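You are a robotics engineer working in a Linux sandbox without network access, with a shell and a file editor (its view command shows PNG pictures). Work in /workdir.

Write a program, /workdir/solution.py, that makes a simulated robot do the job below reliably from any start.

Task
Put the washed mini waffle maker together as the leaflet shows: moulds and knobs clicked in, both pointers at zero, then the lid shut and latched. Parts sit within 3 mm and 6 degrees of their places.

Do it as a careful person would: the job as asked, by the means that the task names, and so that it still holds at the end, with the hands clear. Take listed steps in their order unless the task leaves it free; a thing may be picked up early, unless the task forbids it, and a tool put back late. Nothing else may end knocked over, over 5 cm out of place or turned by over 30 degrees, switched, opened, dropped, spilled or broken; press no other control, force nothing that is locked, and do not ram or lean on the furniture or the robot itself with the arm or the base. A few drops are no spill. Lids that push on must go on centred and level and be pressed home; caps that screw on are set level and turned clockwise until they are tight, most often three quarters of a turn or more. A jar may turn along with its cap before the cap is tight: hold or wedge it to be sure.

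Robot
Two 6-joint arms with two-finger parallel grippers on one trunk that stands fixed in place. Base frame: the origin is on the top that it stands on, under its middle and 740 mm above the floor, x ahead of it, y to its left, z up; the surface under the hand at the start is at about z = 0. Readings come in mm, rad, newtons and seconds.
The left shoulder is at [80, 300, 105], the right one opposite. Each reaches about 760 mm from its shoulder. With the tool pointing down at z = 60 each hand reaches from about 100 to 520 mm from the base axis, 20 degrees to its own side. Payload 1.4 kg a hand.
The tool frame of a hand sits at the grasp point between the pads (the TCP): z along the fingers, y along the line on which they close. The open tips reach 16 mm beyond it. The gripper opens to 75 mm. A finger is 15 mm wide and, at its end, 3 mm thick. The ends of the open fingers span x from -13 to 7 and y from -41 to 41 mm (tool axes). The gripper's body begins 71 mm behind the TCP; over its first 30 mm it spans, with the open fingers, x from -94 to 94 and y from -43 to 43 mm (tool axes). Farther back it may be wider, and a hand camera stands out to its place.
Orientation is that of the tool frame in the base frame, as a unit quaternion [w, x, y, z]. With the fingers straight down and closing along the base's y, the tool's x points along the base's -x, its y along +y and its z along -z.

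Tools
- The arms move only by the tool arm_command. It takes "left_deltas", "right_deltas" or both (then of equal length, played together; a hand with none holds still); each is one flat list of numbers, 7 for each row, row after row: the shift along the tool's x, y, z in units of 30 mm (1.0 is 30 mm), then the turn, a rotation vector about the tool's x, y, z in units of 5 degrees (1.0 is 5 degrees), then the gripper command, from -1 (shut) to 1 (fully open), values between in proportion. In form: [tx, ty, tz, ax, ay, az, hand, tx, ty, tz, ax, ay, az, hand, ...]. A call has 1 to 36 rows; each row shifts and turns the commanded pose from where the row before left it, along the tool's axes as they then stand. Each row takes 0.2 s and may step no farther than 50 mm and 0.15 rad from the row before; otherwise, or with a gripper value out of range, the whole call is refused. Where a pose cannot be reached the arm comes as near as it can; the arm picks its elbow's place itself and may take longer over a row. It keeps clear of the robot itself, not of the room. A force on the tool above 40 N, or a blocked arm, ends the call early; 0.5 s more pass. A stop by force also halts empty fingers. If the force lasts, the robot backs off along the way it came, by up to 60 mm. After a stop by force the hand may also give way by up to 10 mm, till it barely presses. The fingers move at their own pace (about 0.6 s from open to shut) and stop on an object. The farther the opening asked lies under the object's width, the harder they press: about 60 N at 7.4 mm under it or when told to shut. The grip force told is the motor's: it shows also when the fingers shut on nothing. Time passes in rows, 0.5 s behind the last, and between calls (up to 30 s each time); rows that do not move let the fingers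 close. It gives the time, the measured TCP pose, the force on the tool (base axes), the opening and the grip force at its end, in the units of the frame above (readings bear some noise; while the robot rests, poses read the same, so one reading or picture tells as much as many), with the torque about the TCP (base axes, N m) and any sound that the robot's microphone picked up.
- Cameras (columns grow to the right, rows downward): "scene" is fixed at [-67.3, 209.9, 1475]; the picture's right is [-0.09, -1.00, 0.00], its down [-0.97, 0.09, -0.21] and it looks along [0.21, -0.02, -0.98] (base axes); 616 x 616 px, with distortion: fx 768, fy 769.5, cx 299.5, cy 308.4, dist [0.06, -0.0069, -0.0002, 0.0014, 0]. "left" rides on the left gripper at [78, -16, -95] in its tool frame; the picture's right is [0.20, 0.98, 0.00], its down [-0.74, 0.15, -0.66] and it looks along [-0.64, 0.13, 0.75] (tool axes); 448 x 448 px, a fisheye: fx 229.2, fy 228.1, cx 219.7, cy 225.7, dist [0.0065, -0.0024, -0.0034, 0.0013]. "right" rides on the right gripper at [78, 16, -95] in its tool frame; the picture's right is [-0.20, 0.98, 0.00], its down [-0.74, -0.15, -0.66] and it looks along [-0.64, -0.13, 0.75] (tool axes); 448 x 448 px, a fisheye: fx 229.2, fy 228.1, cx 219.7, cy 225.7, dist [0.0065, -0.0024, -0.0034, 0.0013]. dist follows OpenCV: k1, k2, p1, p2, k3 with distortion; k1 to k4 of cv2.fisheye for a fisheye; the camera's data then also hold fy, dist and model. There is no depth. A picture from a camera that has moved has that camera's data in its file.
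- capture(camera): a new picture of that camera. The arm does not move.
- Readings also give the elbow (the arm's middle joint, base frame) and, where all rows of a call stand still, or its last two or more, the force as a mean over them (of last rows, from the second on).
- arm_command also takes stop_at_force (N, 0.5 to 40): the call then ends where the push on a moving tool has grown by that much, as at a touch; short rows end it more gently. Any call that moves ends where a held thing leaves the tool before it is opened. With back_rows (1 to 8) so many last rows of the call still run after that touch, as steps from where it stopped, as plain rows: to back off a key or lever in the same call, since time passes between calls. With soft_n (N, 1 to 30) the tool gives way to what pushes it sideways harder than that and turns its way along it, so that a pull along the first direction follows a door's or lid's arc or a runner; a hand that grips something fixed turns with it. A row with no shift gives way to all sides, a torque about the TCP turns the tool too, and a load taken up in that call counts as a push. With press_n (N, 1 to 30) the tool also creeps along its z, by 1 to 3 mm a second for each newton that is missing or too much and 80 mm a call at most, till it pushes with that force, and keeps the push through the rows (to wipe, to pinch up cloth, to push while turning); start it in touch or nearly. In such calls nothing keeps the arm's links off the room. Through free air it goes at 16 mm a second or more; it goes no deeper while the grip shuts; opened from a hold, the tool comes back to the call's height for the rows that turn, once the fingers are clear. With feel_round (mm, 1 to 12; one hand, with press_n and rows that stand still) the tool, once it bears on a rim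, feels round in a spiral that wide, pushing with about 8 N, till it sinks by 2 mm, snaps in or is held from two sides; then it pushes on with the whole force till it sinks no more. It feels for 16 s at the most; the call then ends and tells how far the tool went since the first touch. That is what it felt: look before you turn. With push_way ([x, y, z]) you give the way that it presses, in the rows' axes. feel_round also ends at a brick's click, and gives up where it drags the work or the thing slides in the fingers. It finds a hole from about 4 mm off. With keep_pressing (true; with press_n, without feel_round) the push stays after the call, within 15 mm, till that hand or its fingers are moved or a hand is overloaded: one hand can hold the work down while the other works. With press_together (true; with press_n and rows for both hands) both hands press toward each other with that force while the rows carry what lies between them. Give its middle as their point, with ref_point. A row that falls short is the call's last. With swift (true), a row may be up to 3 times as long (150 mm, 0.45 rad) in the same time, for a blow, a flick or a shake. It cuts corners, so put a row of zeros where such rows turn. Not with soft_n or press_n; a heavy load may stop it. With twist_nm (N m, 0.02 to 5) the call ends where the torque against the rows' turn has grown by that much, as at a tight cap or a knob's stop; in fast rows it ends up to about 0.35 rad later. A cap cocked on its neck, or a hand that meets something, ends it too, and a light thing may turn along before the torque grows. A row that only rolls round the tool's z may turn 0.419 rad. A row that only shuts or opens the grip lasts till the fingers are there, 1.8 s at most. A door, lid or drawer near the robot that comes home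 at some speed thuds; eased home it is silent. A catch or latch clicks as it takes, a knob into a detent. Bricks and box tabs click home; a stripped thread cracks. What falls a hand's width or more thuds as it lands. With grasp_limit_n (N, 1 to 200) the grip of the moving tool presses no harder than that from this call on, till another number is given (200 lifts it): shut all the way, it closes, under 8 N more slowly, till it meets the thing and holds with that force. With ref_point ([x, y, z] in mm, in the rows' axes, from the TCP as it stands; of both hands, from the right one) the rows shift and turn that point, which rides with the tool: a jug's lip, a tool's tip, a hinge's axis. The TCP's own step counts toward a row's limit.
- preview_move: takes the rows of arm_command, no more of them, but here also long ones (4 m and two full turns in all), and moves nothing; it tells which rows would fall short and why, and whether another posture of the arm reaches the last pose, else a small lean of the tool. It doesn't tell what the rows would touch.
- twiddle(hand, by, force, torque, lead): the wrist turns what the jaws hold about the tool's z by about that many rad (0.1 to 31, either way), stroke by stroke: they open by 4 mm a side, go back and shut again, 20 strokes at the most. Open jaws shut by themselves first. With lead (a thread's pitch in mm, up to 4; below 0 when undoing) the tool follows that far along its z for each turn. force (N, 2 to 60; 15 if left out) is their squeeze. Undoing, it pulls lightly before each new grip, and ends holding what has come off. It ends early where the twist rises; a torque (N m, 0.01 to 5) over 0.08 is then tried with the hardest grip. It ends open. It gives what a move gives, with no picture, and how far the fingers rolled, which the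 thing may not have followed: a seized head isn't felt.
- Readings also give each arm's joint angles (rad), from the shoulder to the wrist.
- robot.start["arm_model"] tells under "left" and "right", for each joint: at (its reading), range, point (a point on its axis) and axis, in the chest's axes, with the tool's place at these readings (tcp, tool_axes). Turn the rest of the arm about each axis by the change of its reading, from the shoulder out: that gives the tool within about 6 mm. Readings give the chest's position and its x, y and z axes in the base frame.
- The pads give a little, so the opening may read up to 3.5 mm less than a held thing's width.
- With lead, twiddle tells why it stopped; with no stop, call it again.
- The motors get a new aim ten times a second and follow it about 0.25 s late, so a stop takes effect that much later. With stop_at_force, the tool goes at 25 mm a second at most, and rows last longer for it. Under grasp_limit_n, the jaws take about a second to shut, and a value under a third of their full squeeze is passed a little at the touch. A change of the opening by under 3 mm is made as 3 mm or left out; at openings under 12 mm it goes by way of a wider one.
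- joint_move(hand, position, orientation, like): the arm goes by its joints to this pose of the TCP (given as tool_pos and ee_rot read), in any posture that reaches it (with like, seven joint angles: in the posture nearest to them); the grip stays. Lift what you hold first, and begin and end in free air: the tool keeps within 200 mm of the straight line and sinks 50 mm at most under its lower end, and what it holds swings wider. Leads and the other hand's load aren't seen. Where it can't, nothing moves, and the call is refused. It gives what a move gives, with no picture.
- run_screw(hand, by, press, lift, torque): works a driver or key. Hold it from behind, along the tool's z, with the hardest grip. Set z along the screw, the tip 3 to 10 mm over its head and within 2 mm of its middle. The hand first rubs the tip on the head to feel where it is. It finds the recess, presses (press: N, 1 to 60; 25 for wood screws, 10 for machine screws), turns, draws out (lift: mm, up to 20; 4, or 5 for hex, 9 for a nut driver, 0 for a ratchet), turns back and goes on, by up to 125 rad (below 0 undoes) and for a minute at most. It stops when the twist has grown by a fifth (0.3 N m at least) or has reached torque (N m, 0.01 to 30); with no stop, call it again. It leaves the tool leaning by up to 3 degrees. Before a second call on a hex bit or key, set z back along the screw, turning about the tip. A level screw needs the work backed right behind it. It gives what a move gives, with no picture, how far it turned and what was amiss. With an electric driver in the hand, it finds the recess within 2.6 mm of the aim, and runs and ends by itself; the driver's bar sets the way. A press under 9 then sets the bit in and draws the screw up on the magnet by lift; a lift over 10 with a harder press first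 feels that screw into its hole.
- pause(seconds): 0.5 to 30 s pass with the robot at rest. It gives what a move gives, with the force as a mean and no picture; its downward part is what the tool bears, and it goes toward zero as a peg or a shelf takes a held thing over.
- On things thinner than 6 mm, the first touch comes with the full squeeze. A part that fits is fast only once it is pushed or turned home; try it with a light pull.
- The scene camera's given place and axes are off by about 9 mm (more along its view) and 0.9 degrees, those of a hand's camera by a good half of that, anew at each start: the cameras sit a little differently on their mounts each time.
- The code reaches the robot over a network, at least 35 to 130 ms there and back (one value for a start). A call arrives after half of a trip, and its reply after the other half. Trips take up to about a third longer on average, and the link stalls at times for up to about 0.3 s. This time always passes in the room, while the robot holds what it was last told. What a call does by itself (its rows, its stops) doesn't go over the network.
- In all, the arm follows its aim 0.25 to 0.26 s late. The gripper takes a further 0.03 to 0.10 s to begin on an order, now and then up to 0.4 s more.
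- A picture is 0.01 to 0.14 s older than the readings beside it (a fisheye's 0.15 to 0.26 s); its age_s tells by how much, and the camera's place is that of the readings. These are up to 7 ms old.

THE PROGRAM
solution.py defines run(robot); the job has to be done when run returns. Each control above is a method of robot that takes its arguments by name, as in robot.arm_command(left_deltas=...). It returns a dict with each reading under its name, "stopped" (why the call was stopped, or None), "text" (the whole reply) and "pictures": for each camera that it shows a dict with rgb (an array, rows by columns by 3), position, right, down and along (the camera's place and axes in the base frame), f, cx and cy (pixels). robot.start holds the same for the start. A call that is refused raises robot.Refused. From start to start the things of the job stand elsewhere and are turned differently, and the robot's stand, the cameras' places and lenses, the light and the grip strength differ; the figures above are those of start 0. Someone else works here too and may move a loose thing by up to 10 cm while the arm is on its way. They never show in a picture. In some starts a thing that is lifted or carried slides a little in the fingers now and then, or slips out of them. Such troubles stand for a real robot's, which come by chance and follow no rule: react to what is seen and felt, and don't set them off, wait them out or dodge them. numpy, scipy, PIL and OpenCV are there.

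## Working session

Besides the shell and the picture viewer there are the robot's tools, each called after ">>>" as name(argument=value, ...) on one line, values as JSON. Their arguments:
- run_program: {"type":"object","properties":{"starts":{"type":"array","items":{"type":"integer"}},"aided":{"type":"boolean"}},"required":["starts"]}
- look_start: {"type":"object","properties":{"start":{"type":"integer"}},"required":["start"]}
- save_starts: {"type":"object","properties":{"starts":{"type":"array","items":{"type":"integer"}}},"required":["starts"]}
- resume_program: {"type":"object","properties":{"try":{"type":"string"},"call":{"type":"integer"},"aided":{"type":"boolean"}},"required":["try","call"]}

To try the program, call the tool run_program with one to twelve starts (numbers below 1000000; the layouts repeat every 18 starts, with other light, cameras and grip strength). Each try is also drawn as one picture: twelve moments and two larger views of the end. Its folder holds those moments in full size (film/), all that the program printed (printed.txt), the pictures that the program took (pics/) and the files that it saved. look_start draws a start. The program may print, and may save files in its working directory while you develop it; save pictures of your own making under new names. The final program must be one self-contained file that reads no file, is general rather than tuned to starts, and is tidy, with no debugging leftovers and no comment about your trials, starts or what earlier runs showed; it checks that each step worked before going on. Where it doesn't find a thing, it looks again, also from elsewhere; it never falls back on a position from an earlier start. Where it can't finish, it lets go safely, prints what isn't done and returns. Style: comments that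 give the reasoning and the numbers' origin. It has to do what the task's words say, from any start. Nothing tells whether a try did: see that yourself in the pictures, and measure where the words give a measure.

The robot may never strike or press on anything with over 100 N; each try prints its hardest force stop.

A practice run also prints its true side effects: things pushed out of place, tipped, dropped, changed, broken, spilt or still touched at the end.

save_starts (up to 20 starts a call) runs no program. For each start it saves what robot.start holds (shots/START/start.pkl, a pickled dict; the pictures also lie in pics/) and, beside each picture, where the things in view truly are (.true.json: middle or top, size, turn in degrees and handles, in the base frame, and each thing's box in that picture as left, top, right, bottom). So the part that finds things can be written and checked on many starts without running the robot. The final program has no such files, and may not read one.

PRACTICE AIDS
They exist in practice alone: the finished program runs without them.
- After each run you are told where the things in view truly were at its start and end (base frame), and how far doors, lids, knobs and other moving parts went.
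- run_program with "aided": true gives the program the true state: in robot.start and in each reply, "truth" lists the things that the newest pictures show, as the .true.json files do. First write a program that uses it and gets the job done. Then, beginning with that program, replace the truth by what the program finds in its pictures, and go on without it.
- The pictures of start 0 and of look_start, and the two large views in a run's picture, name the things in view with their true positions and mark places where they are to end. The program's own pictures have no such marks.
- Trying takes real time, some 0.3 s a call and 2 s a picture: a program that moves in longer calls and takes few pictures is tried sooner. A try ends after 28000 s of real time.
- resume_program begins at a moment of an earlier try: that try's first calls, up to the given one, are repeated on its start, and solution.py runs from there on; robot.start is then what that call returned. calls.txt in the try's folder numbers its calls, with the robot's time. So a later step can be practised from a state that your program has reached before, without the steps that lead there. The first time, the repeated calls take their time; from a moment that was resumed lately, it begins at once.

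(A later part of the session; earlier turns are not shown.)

```bash
cd /workdir; cat src/80_job.py | head -420
```

```text
# --------------------------------------------------------------------------- the job

CRUISE = 105.0              # the tool's height on the way: a held part clears the maker by 25 mm
FIRM = 200                  # the pads hold by friction of 0.4, so a push of 25 N needs the full grip
GENTLE = 20
LID_GRIP = 25
# Places to look from, high over whatever lies on the table: distance and direction from the arm's
# foot, swing of the heading, pitch, height, opening. The openings differ for calibrate_mount.
SURVEY = [(210, 20, 0, -15, 135, 50), (175, -10, 80, 0, 125, 75), (210, -35, 0, -15, 135, 75), (230, -60, 0, 0, 135, 25),
          (250, -78, 0, 0, 135, 75), (410, -68, 0, 0, 135, 50), (470, -45, 45, 0, 150, 0),
          (490, -32, -20, 0, 160, 0), (380, -42, 0, 0, 135, 75), (260, 4, -4, 3, 130, 75)]
# Places to look at the maker from, in its frame: place, heading, pitch.
MAKER_VIEWS = [((0, -40, 130), 0, 12), ((-170, -50, 120), 15, 0), ((-60, -75, 120), -65, 0),
               ((-30, -190, 110), 55, 0), ((10, -130, 170), 10, 25)]


class Job:
    def __init__(self, robot):
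        self.arm = Arm(robot)
        self.room = Room(self.arm.foot)
        self.held = None            # the part in the fingers, in the tool's frame
        self.gripped = None         # its pose there when the fingers shut on it
        self.releases = 0           # how often the fingers have let go of a part
        self.flap, self.latched = 0.0, False

    # ---- getting about

    def go(self, q, tolerance=np.inf, opening=None):
        """Travel to q at a safe height; the fingers take the opening once they are up there. Where the
        direct way is tight, the wrist does its turning at a hub in front of the foot."""
        arm, solids = self.arm, self.room.solids()
        height = CRUISE + 35 * bool(self.room.lid)      # the shut lid stands 101 mm high
        up, down = arm.column(arm.q, height), arm.column(arm.backed(q), height)
        if opening not in (None, arm.opening):
            if len(up) > 1:
                arm.move(up[1:])
            arm.opening, up = opening, up[-1:]
        hub = arm.joints(tool_down((*(arm.foot + [280, -60]), CRUISE + 20), -12, 10))
        hubs = [np.r_[hub[:4], end[4:]] for end in (up[-1], down[-1])]
        best = (-np.inf, None)
        for stations in ([], hubs[:1], hubs[1:], hubs, [hub]):
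            path = arm.across([up[-1], *stations, down[-1]], height)
            free = [clearance(arm, at, max(arm.opening, arm.width), solids, self.held) for at in [up[-1]] + path]
            best = max(best, (min(free), path), key=lambda option: option[0])
            if min(free) >= min(10, free[0] - 0.5, free[-1] - 0.5):
                best = (min(free), path)
                break
        note("  tight way", best[0], free[0], free[-1]) if best[0] < 0 else None
        if best[0] < min(free[0], 0) - 12:      # twice the margins
            raise Trouble("the hand has no free way to (%.0f, %.0f, %.0f)" % tuple(arm.model(q)[:3, 3]))
        arm.settle(q, tolerance, up[1:] + best[1] + down[-2::-1])

    def reach(self, pose, margin=0.03):
        q = self.arm.joints(pose, margin)
        if q is None:
            raise Trouble("the arm does not reach (%.0f, %.0f, %.0f)" % tuple(pose[:3, 3]))
        return q

    def let_go(self, opening):
        """Take the load off the fingers, so that they don't jump, then open them."""
        self.arm.move([(self.arm.q_aim + self.arm.q) / 2, self.arm.q])
        self.arm.grip(opening)

    def look_from(self, place, heading, pitch, opening=75):
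        """A view from a pose, with more pitch if it takes that to reach; None if there's no room."""
        solids = self.room.solids()
        for extra in range(0, 30, 3):
            q = self.arm.joints(tool_down(place, heading, pitch + extra))
            if q is not None and clearance(self.arm, q, 75, solids, self.held) > 8:
                self.go(q, opening=opening if self.held is None else None)
                return self.arm.look()
        return None

    def survey(self, aside=0):
        """Views of the whole bench; aside turns the hand, which changes its shadows and the glare."""
        views = []
        for radius, azimuth, swing, pitch, z, opening in SURVEY:
            place = carry(flat(*self.arm.foot, azimuth), (radius, 0, z))
            views.append(self.look_from(place, azimuth + swing + aside, pitch, opening))
        return [view for view in views + [self.look_into_gap()] if view]

    def maker_views(self):
        """Views of the maker from several sides."""
        for place, heading, pitch in MAKER_VIEWS:
            view = self.look_from(carry(self.room.maker, place), yaw_of(self.room.maker) + heading, pitch)
            if view:
                yield view

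    def look_into_gap(self):
        if self.room.gap is not None:
            return self.look_from((*(self.room.gap - [15, 0]), 125), -15, 12)

    # ---- getting to know the place

    def explore(self):
        arm, room = self.arm, self.room
        arm.sync()
        views = self.survey()
        calibrate_mount(arm, views)
        room.maker = self.find_maker(views[-1])
        for _ in range(3):      # a maker that is moved meanwhile spoils the round
            near, sightings = [], []
            for view in self.maker_views():
                fit = Fit(lambda pose: [maker_sight(view, pose)], room.maker, (20, 20, 20, 5, 5, 5), (10, 6, 4, 3, 2, 2))
                if fit.share < 0.7:
                    fit = search_maker(view)
                if fit.share > 0.6:
                    near.append(view)
                    sightings.append((view.q, inv(fit.pose) @ view.camera))
                    room.maker, error = calibrate_arm(arm, sightings)
            note("calibrated", len(sightings), error)
            if len(sightings) > 2 and error < 2:
                break
        else:
            raise Trouble("the views of the maker do not agree")
        room.add_wall(*find_wall(views + near, room.maker)[1:])
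        room.add_leaflets(*find_leaflets(views + near, room.maker, room.wall))
        note("maker", room.maker[:2, 3], yaw_of(room.maker), "wall", room.wall)
        for view in filter(None, views + near + [self.look_into_gap()]):
            self.take_stock(view)
        note(*[(part.kind.name[:4], *part.pose[:2, 3].round(), round(part.weight, 1)) for part in room.loose])

    def find_maker(self, view):
        """Search for the maker in this view, and else from other places over the bench."""
        for x, y in ((330, 340), (380, 250), (280, 380), (300, 200)):
            fit = view and search_maker(view, self.room.seated, self.held)
            if fit and fit.share > 0.55 and fit.count > 60:
                return flat(*fit.pose[:2, 3], yaw_of(fit.pose))
            view = self.look_from((x, y, 130), 0, 3)
        raise Trouble("the waffle maker is not to be seen")

    def sight_maker(self, view):
        """The maker's pose as this view has it, or None if it isn't where it was. What is left of
        the arm's errors is the same for the maker and the fingers, so it drops out."""
        room = self.room

        def fit_from(guess):
            return Fit(lambda pose: [maker_sight(view, pose, room.seated, self.held)], guess, (6, 6, 3, 1, 1, 1.5),
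                       (10, 6, 4, 3, 2, 2))

        # In poor light a true fit finds 0.4 of the marks; one that has caught on the wrong rims, up to as many.
        fit = fit_from(room.maker)
        if 0.3 < fit.share < 0.5:
            fit = max([fit] + [fit_from(room.maker @ shift(*carry(spin(z=turn), (12, 0, 0)))) for turn in range(0, 360, 60)],
                      key=lambda fit: fit.count)
        note("  maker", fit.share, fit.count, to_six(inv(room.maker) @ fit.pose) * [1, 1, 1, 57, 57, 57])
        if fit.share < 0.38 or fit.count < 30:
            return None
        room.maker = flat(*fit.pose[:2, 3], yaw_of(fit.pose))
        return fit.pose

    def strays(self, view, kind):
        """What look like parts of this kind that lie unseated on the maker: on the rims, or on other
        parts. The maker has many edges, so these finds have no weight yet."""
        room, found = self.room, []
        known = [room.maker @ part.pose for part in room.seated if part.kind is kind]
        for z in (FLOOR + 2, FLOOR + 14):
            for part in find_parts(view, np.array(room.fixed + room.maker_solids()), z):
                x, y, _ = carry(inv(room.maker), part.pose[:3, 3])
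                if (part.kind is kind and part.weight > 0.8 and -160 < x < 110 and -270 < y < 85 and
                        all(gap(part.pose, pose) > 12 for pose in known)):
                    found.append(Part(kind, part.pose))
        return found

    def take_stock(self, view, fresh=False, stray=None):
        """Add what a view shows to the list of loose parts. A fresh view outweighs older ones.
        Parts of the stray kind are looked for on the maker, too."""
        room = self.room
        blockers = room.standing()
        found = find_parts(view, blockers)
        for part in self.strays(view, stray) if stray else ():
            if all(gap(part.pose, other.pose) > 20 or not other.on_maker for other in room.loose):
                room.loose.append(part)
        for part in room.loose if fresh else ():     # what should show and doesn't, has gone
            rim = part.outline() + [0, 0, part.kind.height]
            if (not part.on_maker and all(gap(part.pose, other.pose) > 25 for other in found) and view.shows(view.camera, rim).all() and
                    gap(part.pose, view.camera) < 170 and not hidden(blockers, view.camera[:3, 3], rim).any()):
                part.weight = min(part.weight / 3, 1.0)
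        for part in found:
            if part.weight > SURE:
                room.rightmost = min(room.rightmost, part.pose[1, 3])
            rivals = [other for other in room.loose if distances(other.solid()[None], part.pose[None, :3, 3])[0] < 10
                      or distances(part.solid()[None], other.pose[None, :3, 3])[0] < 10]
            for other in rivals:
                if other.kind is part.kind:
                    agree = part.weight < 0.8 and gap(part.pose, other.pose) < 8
                    if other.weight > 2 * part.weight and (agree or not fresh):
                        part.pose = other.pose
                    part.weight += other.weight
                    part.peak = max(part.weight, other.peak)
            if all(other.kind is part.kind or other.weight < part.weight or fresh and part.weight > 0.8
                   for other in rivals):
                room.loose = [other for other in room.loose if other not in rivals] + [part]
        return [part for part in found if part in room.loose]

    def inspect(self, part):
        """Look at a part from close by, from more than one side if need be. If it isn't there, it
        is struck off. One on the maker has to show in the same place from two sides."""
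        room, sighted, sure = self.room, [], part.peak > SURE and not part.on_maker
        for q in viewpoints(self.arm, room, part.pose[:3, 3], 3):
            self.go(q, opening=75)
            view = self.arm.look()
            found = self.strays(view, part.kind) if part.on_maker else self.take_stock(view, fresh=True)
            found = [seen for seen in found if seen.kind is part.kind and gap(seen.pose, part.pose) < 30]
            if not found and sure:      # steel may mirror its surroundings so that it takes a hint to see it
                fit = fit_part(view, part.kind, part.pose, room.standing())
                note("  hint", part.kind.name, fit.share, fit.count, gap(fit.pose, part.pose))
                if fit.share > 0.55 and fit.count > 14:
                    part.pose, part.weight = flat(*fit.pose[:2, 3], yaw_of(fit.pose), fit.pose[2, 3]), 1.0
                    return part
            for seen in found:
                if not part.on_maker:
                    return seen
                if any(np.linalg.norm((seen.pose - other.pose)[:3, 3]) < 5 for other in sighted):
                    part.pose, part.weight = seen.pose, 1.0
                    return part
            sighted += found
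            if not sure and not sighted:      # a faint find is worth only one look
                break
        room.loose = [other for other in room.loose if other is not part]
        return None

    # ---- one part

    def choose(self, kind, seat):
        """A loose part of this kind that has just been seen, and a plan for it."""
        arm, room = self.arm, self.room
        searches, tried = [0, -45, 45], []
        for _ in range(30):
            # Those on the maker or by its handle come first, then those that lie handy; faint finds are last.
            handle = room.maker @ shift(y=-295)
            parts = sorted((part for part in room.loose if part.kind is kind and
                            all(gap(part.pose, pose) > 20 for pose in tried)),
                           key=lambda part: (not part.on_maker, part.weight < SURE, part.peak < SURE,
                                             gap(part.pose, handle) > 70, abs(polar(arm, part.pose[:3, 3])[0] - 330)))
            if not parts:
                if not searches:
                    break
                for view in self.survey(searches.pop(0)):
                    self.take_stock(view, fresh=True)
                for view in self.maker_views():
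                    self.take_stock(view, fresh=True, stray=kind)
                tried, arm.snags = [], []
                continue
            part = next((part for part in parts if part.on_maker or
                         part.weight > SURE and plan_move(arm, room, part, seat, part).grip is not None), parts[0])
            part = self.inspect(part)
            if part is None:
                continue
            plan = plan_move(arm, room, part, seat, part)
            if plan.grip is not None:
                return part, plan
            if part.on_maker or not self.move_aside(
                    part, lambda there: plan_move(arm, room, there, seat, part).grip is not None):
                tried.append(part.pose)
        return None, None

    def refit(self, part):
        """Measure a part again from where the hand hovers; returns how far it was off."""
        room, view = self.room, self.arm.look()
        solids = np.array(room.maker_solids())
        fit = fit_part(view, part.kind, part.pose, solids, (12, 8, 5, 3, 2, 2))
        if fit.share < 0.6:
            near = [pose for kind, pose, _ in candidates(view, part.pose[2, 3]) if kind is part.kind and gap(pose, part.pose) < 25]
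            fit = max([fit] + [fit_part(view, part.kind, guess, solids)
                               for guess in [fit.pose] + [flat(*pose[:2, 3], yaw_of(part.pose), pose[2, 3]) for pose in near]],
                      key=lambda fit: fit.count)
        note("  refit", fit.share, fit.count, to_six(inv(part.pose) @ fit.pose) * [1, 1, 1, 57, 57, 57])
        if fit.share < (0.42 if part.kind is TROUGH else 0.5) or fit.count < 7:
            raise Trouble("the %s is not seen under the hand" % part.kind.name)
        off, part.pose = gap(part.pose, fit.pose), flat(*fit.pose[:2, 3], yaw_of(fit.pose), fit.pose[2, 3])
        return off

    def come_down(self, part, offset, opening):
        """Bring the tool down to a pose in a part's frame, guided by the camera."""
        arm = self.arm
        try:
            self.go(arm.above(self.reach(part.pose @ offset), 22), 2, opening)
            for _ in range(3):
                off = self.refit(part)
                q = self.reach(part.pose @ offset)
                arm.settle(arm.above(q, 22), 1)
                if off < 5:
                    break
            # Shut fingers are only to get into a mould's hollow, where they may land on its studs.
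            stopped = arm.descend(q)["stopped"]
            note("  came down", (arm.pose - arm.model(q))[:3, 3], arm.lifters(q))
            if stopped or arm.pose[2, 3] > arm.model(q)[2, 3] + (5.5 if opening else 10):
                raise Trouble("the fingers met something over the %s" % part.kind.name)
        except Trouble:
            arm.snags += [part.pose @ offset] * (not part.on_maker)
            raise

    def take_hold(self, part, hold):
        arm = self.arm
        note("hold", part.kind.name, part.pose[:2, 3], hold.opening, hold.width, "lean", np.degrees(np.arccos(-hold.pose[2, 2])), "cost", hold.cost)
        self.come_down(part, inv(part.pose) @ hold.pose, hold.opening)
        arm.snags.append(arm.pose)      # should the part stay where it is, another hold is tried next
        if hold.width is not None:
            arm.grip(0, 6, grasp_limit_n=GENTLE)
            note("  gripped", arm.width)
            if arm.width < hold.width / 2:
                raise Trouble("the fingers missed the %s" % part.kind.name)

    def move_aside(self, part, good):
        """Slide a part to where good(part) holds, or else lift it to a free spot; returns whether there was a way."""
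        arm, room = self.arm, self.room
        drag = plan_drag(arm, room, part, good)
        if drag:
            self.drag(part, *drag)
            return True
        for hold in [] if room.overhangs(part) else holds(arm, room, part, to_lift=True)[:3]:
            held = Part(part.kind, inv(hold.pose) @ hold.squared)
            if free_spot(arm, room, held, hold.width + 12) is not None:
                self.take_hold(part, hold)
                self.held, self.gripped = held, held.pose
                room.loose.remove(part)
                self.put_back()
                return True
        return False

    def drag(self, part, hold, way):
        """Slide a part over the table. In a mould the fingers bear down; a small part would tip or
        wedge on a finger under that push, so the hand keeps its height instead."""
        arm = self.arm
        note("drag", way)
        self.take_hold(part, hold)
        start, length = arm.pose @ TIP, np.linalg.norm(way)
        if part.kind is MOULD:
            for _ in range(8):
                left = length - (arm.pose @ TIP - start)[:3, 3] @ way / length
                note("  left", left, carry(arm.pose, TIP[:3, 3])[2] - part.pose[2, 3], arm.force)
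                if left < 5 or arm.press(3, way * min(left, 60) / length, int(min(left, 60) / 6) + 2)["stopped"]:
                    break
        else:
            for trail in arm.follow(arm.line(arm.pose, shift(*way) @ arm.pose, 8.0), 6, 15):
                note("  slid", trail, (arm.pose @ TIP - start)[:3, 3], arm.force, arm.width)
                if trail > 20:
                    break
        part.pose = shift(*(arm.pose @ TIP - start)[:2, 3]) @ part.pose
        if hold.width is not None:
            if (arm.pose @ TIP - start)[2, 3] > 2:
                arm.press(2, rows=3)
            arm.grip(hold.opening)
        arm.rise(25)

    def pick(self, part, plan):
        arm, kind = self.arm, part.kind
        self.come_down(part, spin(z=plan.turn) @ plan.grip, min(plan.width + 12, 75))
        off = to_six(inv(arm.pose) @ part.pose @ spin(z=plan.turn) @ plan.grip)
        arm.grip(0, 6, grasp_limit_n=FIRM if kind.clicks else GENTLE)
        note("  gripped", arm.width, off * [1, 1, 1, 57, 57, 57])
        if abs(arm.width + 1 - plan.width) > 3.5:
            raise Trouble("the fingers closed to %.1f mm on the %s" % (arm.width, kind.name))
        # The pads centre the part and square it; only what is off in their own plane remains.
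        self.gripped = from_six(off * [1, 0, 1, 0, 1, 0]) @ inv(plan.grip)
        self.held = Part(kind, self.gripped)
        self.room.loose.remove(part)

    def check_grip(self):
        if self.arm.width < self.held.kind.half[0]:
            raise Trouble("the %s has slipped from the fingers" % self.held.kind.name)

    def sight_held(self, view):
        """Measure how the part sits in the fingers: it may slide and tip in the plane of the pads."""
        held, mount, pads = self.held, self.arm.mount, shift(z=12)
        inner = inv(pads) @ self.gripped
        self.check_grip()

        # Only a mould shows enough edges to tell its distance from the camera; of the others it is
        # taken that they slide downward if at all.
        spread = (4, 1, 4, 1, 5, 1) if held.kind is MOULD else (0.7, 0.7, 2.5, 1, 1.5, 2)

        def fit_from(start, rim):
            def sights(pose):
                return [(view, mount, moved(inner, part_sight(view, mount, held.kind, pose @ inner, rim=rim)[2]))]
            return Fit(sights, pads, spread, (6, 4, 3, 2, 2), start)

        fits = [fit_from(start, rim) for start in (pads, held.pose @ inv(inner)) for rim in held.kind.rims]
        if max(fit.share for fit in fits) < 0.55:
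            fits += [fit_from(shift(x * spread[0], 0, z) @ pads, rim)
                     for x in (-1, 0, 1) for z in (-4, 0, 4, 8) for rim in held.kind.rims]
        fit = max(fits, key=lambda fit: fit.count)
        off = to_six(inv(pads) @ fit.pose)
        note("  held", fit.share, fit.count, len(fits), off * [1, 1, 1, 57, 57, 57])
        if fit.share < 0.3 and held.kind is CUP:    # its one edge fades in dim light; true_up checks the outcome
            held.pose = self.gripped
        elif (fit.share < (0.42 if held.kind is MOULD else 0.3) or abs(np.degrees(off[4])) > 6 or
              not held.kind.clicks and abs(off[2]) > 3.6):
            raise Trouble("the %s has shifted in the fingers" % held.kind.name)
        else:
            held.pose = fit.pose @ inner

    def line_up(self, goal):
        """Bring the held part HOVER over its seat; returns the joint angles that seat it and the
        maker's pose."""
        arm, room = self.arm, self.room
        self.go(arm.above(self.reach(room.maker @ goal @ inv(self.held.pose)), 35), 3)
        for _ in range(6):
            view = arm.look()
            self.sight_held(view)
            maker = self.sight_maker(view)
            if maker is None:
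                room.maker = self.find_maker(view)
                self.go(arm.above(self.reach(room.maker @ goal @ inv(self.held.pose)), 35), 3)
                continue
            q = self.reach(maker @ goal @ inv(self.held.pose))
            miss = to_six(inv(arm.model(arm.above(q, HOVER))) @ arm.pose)
            miss = max(np.linalg.norm(miss[:3]), 40 * np.linalg.norm(miss[3:]))     # 40 mm: a part's corner
            if miss > 0.7:
                arm.settle(arm.above(q, HOVER), 0.6 if miss < 10 else 1.5)
            if miss < 4:
                return q, maker
        raise Trouble("the %s does not come to rest over its seat" % self.held.kind.name)

    def put(self, plan):
        """Lower the held part into its seat, press it home if it clicks, and let go. A steel part is
        not pressed: that would only push the soft hand aside."""
        arm, kind = self.arm, self.held.kind
        # A part that stays on the rim is tried a little nearer and farther: the camera judges that worst.
```

```bash
cd /workdir; sed -n 415,600p src/80_job.py; cat src/85_lid.py
```

```text
    def put(self, plan):
        """Lower the held part into its seat, press it home if it clicks, and let go. A steel part is
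        not pressed: that would only push the soft hand aside."""
        arm, kind = self.arm, self.held.kind
        # A part that stays on the rim is tried a little nearer and farther: the camera judges that worst.
        for nudge in (0, -1.2, 1.2):
            q, maker = self.line_up(plan.goal @ shift(*nudge * plan.grip[:2, 0]))
            snaps = arm.snaps
            arm.descend(q)
            height = (inv(maker @ plan.goal) @ arm.pose @ self.held.pose)[2, 3]
            note("  down", to_six(inv(maker @ plan.goal) @ arm.pose @ self.held.pose) * [1, 1, 1, 57, 57, 57])
            if height > 7.5:        # the rim is 4 mm high, and the parts are guided to about 1.5
                raise Trouble("the %s stays %.0f mm over its seat" % (kind.name, height))
            if not kind.clicks or arm.snaps > snaps or arm.press_home():
                return self.release(plan.width + 8)
            arm.rise(HOVER)
        arm.snags.append(arm.model(q))
        raise Trouble("the %s does not go into its seat" % kind.name)

    def release(self, opening):
        self.arm.grip(opening)
        self.held, self.releases = None, self.releases + 1
        self.arm.rise(25)

    def close_views(self, part):
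        """Views of a part in the maker, each with the part's seat as it shows there: the first from where
        the hand is, if that is over it, then from other sides."""
        arm, room = self.arm, self.room
        over = gap(arm.pose, room.maker @ part.pose) < 20
        for q in itertools.chain([None] * over, viewpoints(arm, room, (room.maker @ part.pose)[:3, 3], 3 - over)):
            if q is not None:
                self.go(q, opening=75)
            view = arm.look()
            yield view, self.locate(view) @ part.pose

    def lie_of(self, part):
        """How a steel part lies in its seat's frame, or None if it isn't seen there. The rim of a tilted
        part is only some two pixels off, so a doubtful view is followed by others."""
        poses, total, weight = lies(part.kind), 0, 1e-6
        for view, seat in self.close_views(part):
            scores, share = rim_light(view, inv(seat) @ view.camera, part.kind, poses)
            total, weight = total + scores * share, weight + share
            note("  lie", share, scores[0], scores[1:].max(), poses[1 + scores[1:].argmax()][:3, 3])
            if total[0] > 0.4 * weight and total[0] - total[1:].max() > 0.03:
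                return poses[0]
        # An empty seat scores under 0.3 for flat; for a tilted part, flat falls behind by 0.1 or more.
        if total[0] > 0.35 * weight and total[0] - total[1:].max() > -0.05 * weight:
            return poses[0]
        return poses[np.argmax(total)] if np.max(total) > 0.45 * max(weight, 1) else None

    def reading_of(self, knob):
        """How far a seated knob's pointer is from zero (degrees): the mean of two views if the first is not near it."""
        turns = []
        for view, seat in self.close_views(knob):
            turn = pointer_of(view, view.camera, seat)[0]
            fit = fit_part(view, knob.kind, seat @ spin(z=turn), sink=0.3)
            note("  reading", fit.share, fit.count, turn, to_six(inv(seat) @ fit.pose) * [1, 1, 1, 57, 57, 57])
            if fit.share > 0.5 and fit.count > 15:
                turns.append(yaw_of(inv(seat) @ fit.pose))
                if len(turns) == 2 or abs(turns[0]) < 2:
                    break
        if not turns:
            raise Trouble("the %s is not seen on its shaft" % knob.kind.name)
        return np.mean(turns)

    def true_up(self, part):
        """See that a knob points to zero, or that a steel part lies flat in its seat. If not, take hold
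        of it where it is and ease it there. A steel part that won't go in is taken out again."""
        arm, room, kind = self.arm, self.room, part.kind
        for tries_left in range(5, -1, -1):
            lie = spin(z=self.reading_of(part)) if kind.clicks else self.lie_of(part)
            if lie is not None and lie[2, 3] == 0 and abs(yaw_of(lie)) < 3 + 2 * (tries_left < 3):     # the task allows 6
                return
            here = part.pose if lie is None else part.pose @ flat(*lie[:2, 3], yaw_of(lie))
            plans = (plan_move(arm, room, Part(kind, room.maker @ here), part.pose, squeeze=squeeze) for squeeze in (0, 2, 4))
            plan = next((plan for plan in plans if plan.grip is not None), None)
            if plan is None:
                break
            if not kind.clicks:     # after a trouble it is then set aside, or looked for
                self.held, self.gripped = Part(kind, inv(plan.grip)), inv(plan.grip)
            self.pinch(here @ spin(z=plan.turn) @ plan.grip, plan.width, 10, 2 * GENTLE if kind.clicks else GENTLE)
            if lie is None or not tries_left:
                break
            # The seat's wall stops a tilted part, so it may be moved a little too far.
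            way = (room.maker @ part.pose - room.maker @ here)[:2, 3]
            arm.creep(way * max(1, 1.7 / (np.linalg.norm(way) + 1e-6)) * (not kind.clicks), -yaw_of(lie) * kind.clicks)
            self.release(plan.width + 8)
        raise Trouble("the %s does not sit right" % kind.name)

    def put_back(self):
        """Set the held part down on a free spot. It may have slid in the fingers, so the last stretch is felt."""
        arm, held = self.arm, Part(self.held.kind, self.gripped)
        spot = free_spot(arm, self.room, held, min(arm.width + 12, 75))
        if spot is None:
            raise Trouble("there is no room to set the %s down" % held.kind.name)
        note("set down at", spot[:2, 3])
        q = self.reach(spot)
        self.go(arm.above(q, 30), 2)
        self.check_grip()
        arm.descend(arm.above(q, 10))
        arm.press(3, rows=8)
        note("  set", arm.pose[:3, 3] - spot[:3, 3])
        self.room.loose.append(Part(held.kind, spot @ held.pose, 1.0))
        self.release(min(arm.width + 12, 75))

    def recover(self):
        """After a trouble, get the hand free and empty. If a part has slipped out, look for it and return it."""
        arm, lost = self.arm, None
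        if self.held is not None:
            arm.grip(0)
            if arm.width < self.held.kind.half[0]:
                lost, self.held = Part(self.held.kind, arm.pose @ self.held.pose), None
        if self.held is None:
            arm.grip(min(arm.width + 10, 75))
        if arm.pose[2, 3] < CRUISE - 15:
            arm.rise(25)
        else:
            arm.sync()
        if self.held is not None:
            self.put_back()
        if lost is not None:
            note("LOST at", lost.pose[:3, 3], carry(inv(self.room.maker), lost.pose[:3, 3]))
            for q in viewpoints(arm, self.room, np.r_[lost.pose[:2, 3], FLOOR], 2):
                self.go(q, opening=75)
                self.take_stock(arm.look(), fresh=True, stray=lost.kind)
        return lost

    def install(self, kind, seat, placed=None):
        """Fill one seat, or check the part that has been placed in it, with further tries after a trouble."""
        troubled, self.arm.snags = False, []
        for _ in range(10):
            try:
                if troubled and self.recover() and not kind.clicks and self.lie_of(Part(kind, seat)) is not None:
                    placed = Part(kind, seat)       # it has slipped into its seat
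                troubled = False
                if placed is None:
                    if cramped(self.arm, self.room, kind, seat):
                        self.clear_way()
                        self.make_room()
                    part, plan = self.choose(kind, seat)
                    if part is None:
                        break
                    note(kind.name, seat[:2, 3], "from", part.pose[:2, 3], "cost", plan.cost, "pitch", np.degrees(np.arccos(-plan.grip[2, 2])))
                    self.pick(part, plan)
                    self.put(plan)
                    placed = Part(kind, plan.goal)
                if kind is not MOULD:       # a mould that has snapped in can't sit wrong
                    self.true_up(placed)
                self.room.seated.append(placed)
                return
            except Trouble as trouble:
                print("Trying again:", trouble)
                note("TROUBLE", trouble)
                troubled, placed = True, placed if self.held is None else None
        raise Trouble("a %s could not be put into its seat" % kind.name)

    def empty_seats(self):
        return [(kind, seat) for kind, seat in SEATS if all(gap(seat, part.pose) > 5 for part in self.room.seated)]

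    def assemble(self):
        """Fill the seats in the leaflet's order. Then look over the parts that merely stand in theirs, till
        the fingers have had nothing to correct and so can't have upset any."""
        for kind, seat in self.empty_seats():
            self.install(kind, seat)
        for _ in range(3):
            releases = self.releases
            for part in [part for part in self.room.seated if not part.kind.clicks]:
                self.room.seated.remove(part)
                self.install(part.kind, part.pose, part)
            if self.releases == releases:
                break

    # ---- the lid and the latch

    def pinch(self, grip, width, play, force):
        """Take hold of the maker with the tool at this pose in its frame."""
        arm, room = self.arm, self.room
        self.go(arm.above(self.reach(room.maker @ grip), 35), 3, width + play)
        for _ in range(3):
            before = room.maker
            q = self.reach(self.locate(arm.look()) @ grip)
            if gap(before @ grip, room.maker @ grip) < 10:
                break
            self.go(arm.above(q, 35), 3)
        arm.settle(arm.above(q, 25), 1)
        if arm.descend(q)["stopped"]:
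            raise Trouble("the fingers met something at the maker")
        arm.grip(0, 6, grasp_limit_n=force)
        note("pinch", arm.width, to_six(inv(room.maker @ grip) @ arm.pose) * [1, 1, 1, 57, 57, 57])
        if not -4 < arm.width - width < play / 2:       # pads that stand askew read wider
            raise Trouble("the fingers closed to %.1f mm on the maker, not to %d" % (arm.width, width))

    def locate(self, view):
        """The maker's pose from a close view; if it isn't where it was, it is searched for."""
        room = self.room
        maker = self.sight_knobs(view) if room.lid else self.sight_maker(view)
        if maker is None and room.lid:
            raise Trouble("the knobs of the shut maker are not where they were")
        if maker is None:
            maker = room.maker = self.find_maker(view)
        return maker

    def sight_knobs(self, view):
        """The maker's pose from its two knobs, which the shut lid doesn't hide, or None."""
        room = self.room
        knobs = [part for part in room.seated if part.kind.period == 360]
        span = gap(knobs[0].pose, knobs[1].pose)

        def sights(pose):
            marks = np.vstack([moved(knob.pose, part_sight(view, view.camera, knob.kind, pose @ knob.pose)[2])
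                               for knob in knobs])
            return [(view, view.camera, marks)]

        # One knob, which may be all that the fingers leave in view, confirms the maker where it was.
        fit = Fit(sights, room.maker, (6, 6, 1.5, 0.3, 0.3, 1.5), (6, 4, 3, 2, 2))
        note("  knobs", fit.share, fit.count, to_six(inv(room.maker) @ fit.pose) * [1, 1, 1, 57, 57, 57])
        if fit.share < 0.6 or fit.count < 20:
            spots = [pose[:3, 3] for kind, pose, _ in candidates(view, knobs[0].pose[2, 3]) if kind is TIMER]
            guesses = [flat(*(a + b)[:2] / 2, np.degrees(np.arctan2(b[0] - a[0], a[1] - b[1]))) @ shift(-knobs[0].pose[0, 3])
                       for a, b in itertools.permutations(spots, 2) if a[1] > b[1] and abs(np.linalg.norm(a - b) - span) < 6]
            fit = max((Fit(sights, guess, (6, 6, 1.5, 0.3, 0.3, 4), (6, 4, 3, 2, 2)) for guess in guesses + [room.maker]),
                      key=lambda fit: fit.count)
            note("  knobs", fit.share, fit.count, len(guesses), to_six(inv(room.maker) @ fit.pose) * [1, 1, 1, 57, 57, 57])
            if fit.share < 0.5 or fit.count < 35:
                return None
        room.maker = flat(*fit.pose[:2, 3], yaw_of(fit.pose))
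        return fit.pose

    def clear_way(self):
        """Move aside the loose parts that the pull on the maker would hem in."""
        room = self.room
        for _ in range(6):
            part = next((part for part in room.loose if part.weight > SURE and room.in_the_way(part)), None)
            if part is None:
                return
            part = self.inspect(part)
            if part and room.in_the_way(part) and not self.move_aside(part, lambda there: True):
                return

    def make_room(self):
        """Draw the maker from the wall by its handle, and square it to the wall, till the hand has room."""
        arm, room = self.arm, self.room
        for _ in range(2):
            if not room.pull():
                return
            self.pinch(handle_grasp(*plan_lid(arm, room)[0]), 42, 18, 2 * LID_GRIP)
            start, before = arm.pose, room.maker
            # The wrist gives way by some 6 mm before the maker follows.
            goals = [shift(y=-6) @ room.drawn() @ handle_grasp(0, 4, skew) for skew in range(0, 27, 2)]
            goal = next((goal for goal in goals if arm.joints(goal, 0.04) is not None), goals[-1])
            for _ in arm.follow(arm.line(start, goal, 6.0), 5, 45):
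                note("  pull", _, arm.pose[:3, 3] - start[:3, 3], arm.force)
                # The maker trails its handle like a cart, so the way across turns it.
                x, y = carry(inv(before), [start[:3, 3], arm.pose[:3, 3]]).T[:2]
                room.maker = before @ flat(0, y[1] - y[0], np.degrees((x[0] - x[1]) / y[0]))
            self.let_go(60)
            arm.rise(35)
            self.locate(arm.look())
            room.pulled += before[1, 3] - room.maker[1, 3]

    def swing_lid(self):
        """Lead the lid over by its handle, and ease it home as far as the hand has room."""
        arm, room = self.arm, self.room
        way = plan_lid(arm, room)
        if way[-1, 0] < 150:
            raise Trouble("the hand has no room to shut the lid")
        self.pinch(handle_grasp(*way[0]), 42, 18, LID_GRIP)
        note("lid to", way[-1], way[:, 1].min(), way[:, 1].max(), way[:, 2].max())
        path = np.array([self.reach(room.maker @ handle_grasp(*step), -0.03) for step in way])
        squeeze = np.interp(way[:, 2], (0, 5), (LID_GRIP, 10))      # pads that stand askew twist the handle
        at = 0
        for tries_left in (2, 1, 0):
            try:
                for _ in arm.follow(path[at + 1:], 10, force=squeeze[at + 1:]):
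                    note("  lid", _, *[(np.degrees(np.arctan2(z, -y)) + 97.4) % 360 - 90 for x, y, z in [carry(inv(room.maker @ HINGE) @ arm.pose, (-1, 0, 6))]], *[(np.hypot(y, z) - 194.9, x) for x, y, z in [carry(inv(room.maker @ HINGE) @ arm.pose, (-1, 0, 6))]], arm.force, arm.width)
                    if arm.width < 30:
                        raise Trouble("the handle slipped from the fingers")
                break
            except Trouble:
                at = np.argmin([np.linalg.norm((arm.model(q) - arm.pose)[:3, 3]) for q in path])
                upright = (way[:, 0] > 45) & (way[:, 0] < 145)      # about there the hinge's friction holds the lid
                room.lid = 180.0 * (way[at, 0] > 45)
                if not upright[at]:
                    raise
                if not (tries_left and self.catch_lid(path[at])):
                    self.tip_lid(path[upright])
                    raise
        room.lid = 180.0
        if way[-1, 0] > 174:
            arm.press(5, rows=8)
            arm.grip(60)
        else:
            self.let_go(60)
        arm.rise(35)

    def catch_lid(self, q):
        """Take the handle again where it got away; returns whether it was still there."""
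        arm = self.arm
        if arm.width < 30:
            arm.grip(75)
            list(arm.follow([q], 3))
            arm.grip(0, 6, grasp_limit_n=GENTLE)
        note("  caught", arm.width)
        return arm.width > 30

    def tip_lid(self, arc):
        """A lid that may be standing would block the arm. The open fingers pass back along this arc
        of the handle, and the shut ones forward again, which tips it shut."""
        arm = self.arm
        arm.grip(75)
        arm.move(list(arc[np.abs(arc - arm.q).max(1).argmin()::-1]))
        arm.grip(0)
        arm.move(list(np.linspace(arc[:-1], arc[1:], 2, endpoint=False, axis=1).reshape(-1, 6)))

    def look_at_front(self):
        """Find the maker by its knobs, and see whether the lid hides the base's seats."""
        room = self.room
        for place, heading in (((-140, 10, 130), 80), ((-150, -20, 150), 45), ((-180, -30, 170), 20)):
            view = self.look_from(carry(room.maker, place), yaw_of(room.maker) + heading, 10)
            if view and self.sight_knobs(view) is not None:
                room.lid = 180.0 if self.sight_maker(view) is None else 0.0
                return
        raise Trouble("the maker's knobs are not to be seen")

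    def lift_flap(self):
        """Raise the latch's flap by its sides, till the fingers would meet the lid."""
        arm, room = self.arm, self.room
        # Near its own foot the arm has no room for the camera behind the fingers, unless it turns aside.
        choice = first_clear(arm, room, flap_grasp, (0, 55), itertools.product((0, -8, -16, -24, -30), (25, 32, 18)), 42)
        note("flap", choice)
        self.pinch(flap_grasp(self.flap, *choice), 30, 12, 30)
        angles = np.arange(56, self.flap, -8)[::-1]
        for _ in arm.follow([self.reach(room.maker @ flap_grasp(angle, *choice)) for angle in angles], 4, 55):
            x, z = carry(inv(room.maker @ LATCH) @ arm.pose, (2, 0, 10))[::2]
            note("  flap", _, "a", np.degrees(np.arctan2(z, -x)) - 4.6, "r", np.hypot(x, z) - 25.1, arm.force, arm.width)
            if arm.width < 24:
                raise Trouble("the latch's flap slipped from the fingers")
            self.flap = max(np.degrees(np.arctan2(z, -x)) - 5, 0)
        self.let_go(44)
        arm.rise(30)

    def push_flap(self):
        """Push the flap upright with the side of the shut fingers. Its catch resists over the last
        8 degrees, so the fingers aim beyond upright and the push grows till it clicks."""
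        arm, room = self.arm, self.room
        choice = first_clear(arm, room, flap_push, (40, 90), itertools.product((90, -90, -70, 70, -50, 50), (14, 22)), 0)
        first = shift(-7) @ flap_push(40, *choice)
        self.go(arm.above(self.reach(room.maker @ first), 35), 3, 0)
        q = self.reach(self.locate(arm.look()) @ first)
        arm.settle(arm.above(q, 25), 1.5)
        arm.descend(q)
        clicks = arm.clicks
        list(arm.follow([self.reach(room.maker @ flap_push(angle, *choice)) for angle in range(40, 90, 8)], 3, 45))
        # Each joint's command now gains by what that joint lacks, some 1.5 N a call, so the soft wrist keeps its lean.
        beyond = self.reach(room.maker @ shift(10) @ flap_push(90, *choice))
        for _ in range(30):
            home = arm.clicks > clicks          # one more push takes it right home
            arm.move(list(np.linspace(arm.q_aim, arm.q_aim + 0.7 * (beyond - arm.q), 4)[1:]))
            note("  lean", carry(inv(room.maker) @ arm.pose @ inv(flap_push(90, *choice)), (-118, 0, 77)), np.degrees(np.arcsin((inv(room.maker) @ arm.pose)[0, 2])), arm.force)
            if home or np.linalg.norm(arm.force) > 34 or gap(arm.pose, arm.model(beyond)) < 1.5:    # the robot stops at 40 N
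                break
        resisted = np.linalg.norm(arm.force) > 10
        self.let_go(0)
        self.latched = arm.clicks > clicks
        self.flap = 80.0 if self.latched or resisted else 0.0       # else it wasn't in the way
        arm.slide(room.maker[:3, 0] * -20, 3)
        arm.rise(30)
        if not self.latched:
            raise Trouble("the latch did not click")

    def close(self):
        """Shut the lid and latch it; each round begins with what the last look has shown."""
        room, troubled = self.room, False
        for _ in range(7):
            try:
                if troubled:
                    self.recover()
                    self.look_at_front()
                troubled = False
                if not room.lid:
                    if plan_lid(self.arm, room)[-1, 0] < 178:
                        self.make_room()
                    self.swing_lid()
                    self.look_at_front()
                elif self.flap < 35:
                    self.lift_flap()
                else:
                    self.push_flap()
                    return
            except Trouble as trouble:
                print("Trying again:", trouble)
                note("TROUBLE", trouble)
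                troubled = True
        raise Trouble("the lid could not be shut and latched")

    # ---- the end

    def withdraw(self):
        """Let go of anything held, and take the hand away from the maker."""
        self.recover()
        self.go(self.reach(tool_down((*(self.arm.foot + [250, -130]), 150), -25, 15)), opening=75)

    def undone(self):
        missing = [kind.name for kind, _ in self.empty_seats()]
        return (["%s (%d) not seated" % (name, missing.count(name)) for name in dict.fromkeys(missing)] +
                ["lid not shut"] * (not self.room.lid) + ["lid not latched"] * (not self.latched))


def run(robot):
    job = Job(robot)
    for steps in ((job.explore, job.assemble, job.close), (job.withdraw,)):
        try:
            for step in steps:
                step()
        except Trouble as trouble:
            print("Stopped:", trouble)
    print("Not done: " + ", ".join(job.undone()) if job.undone() else "Done: all parts seated, lid shut and latched.")
```

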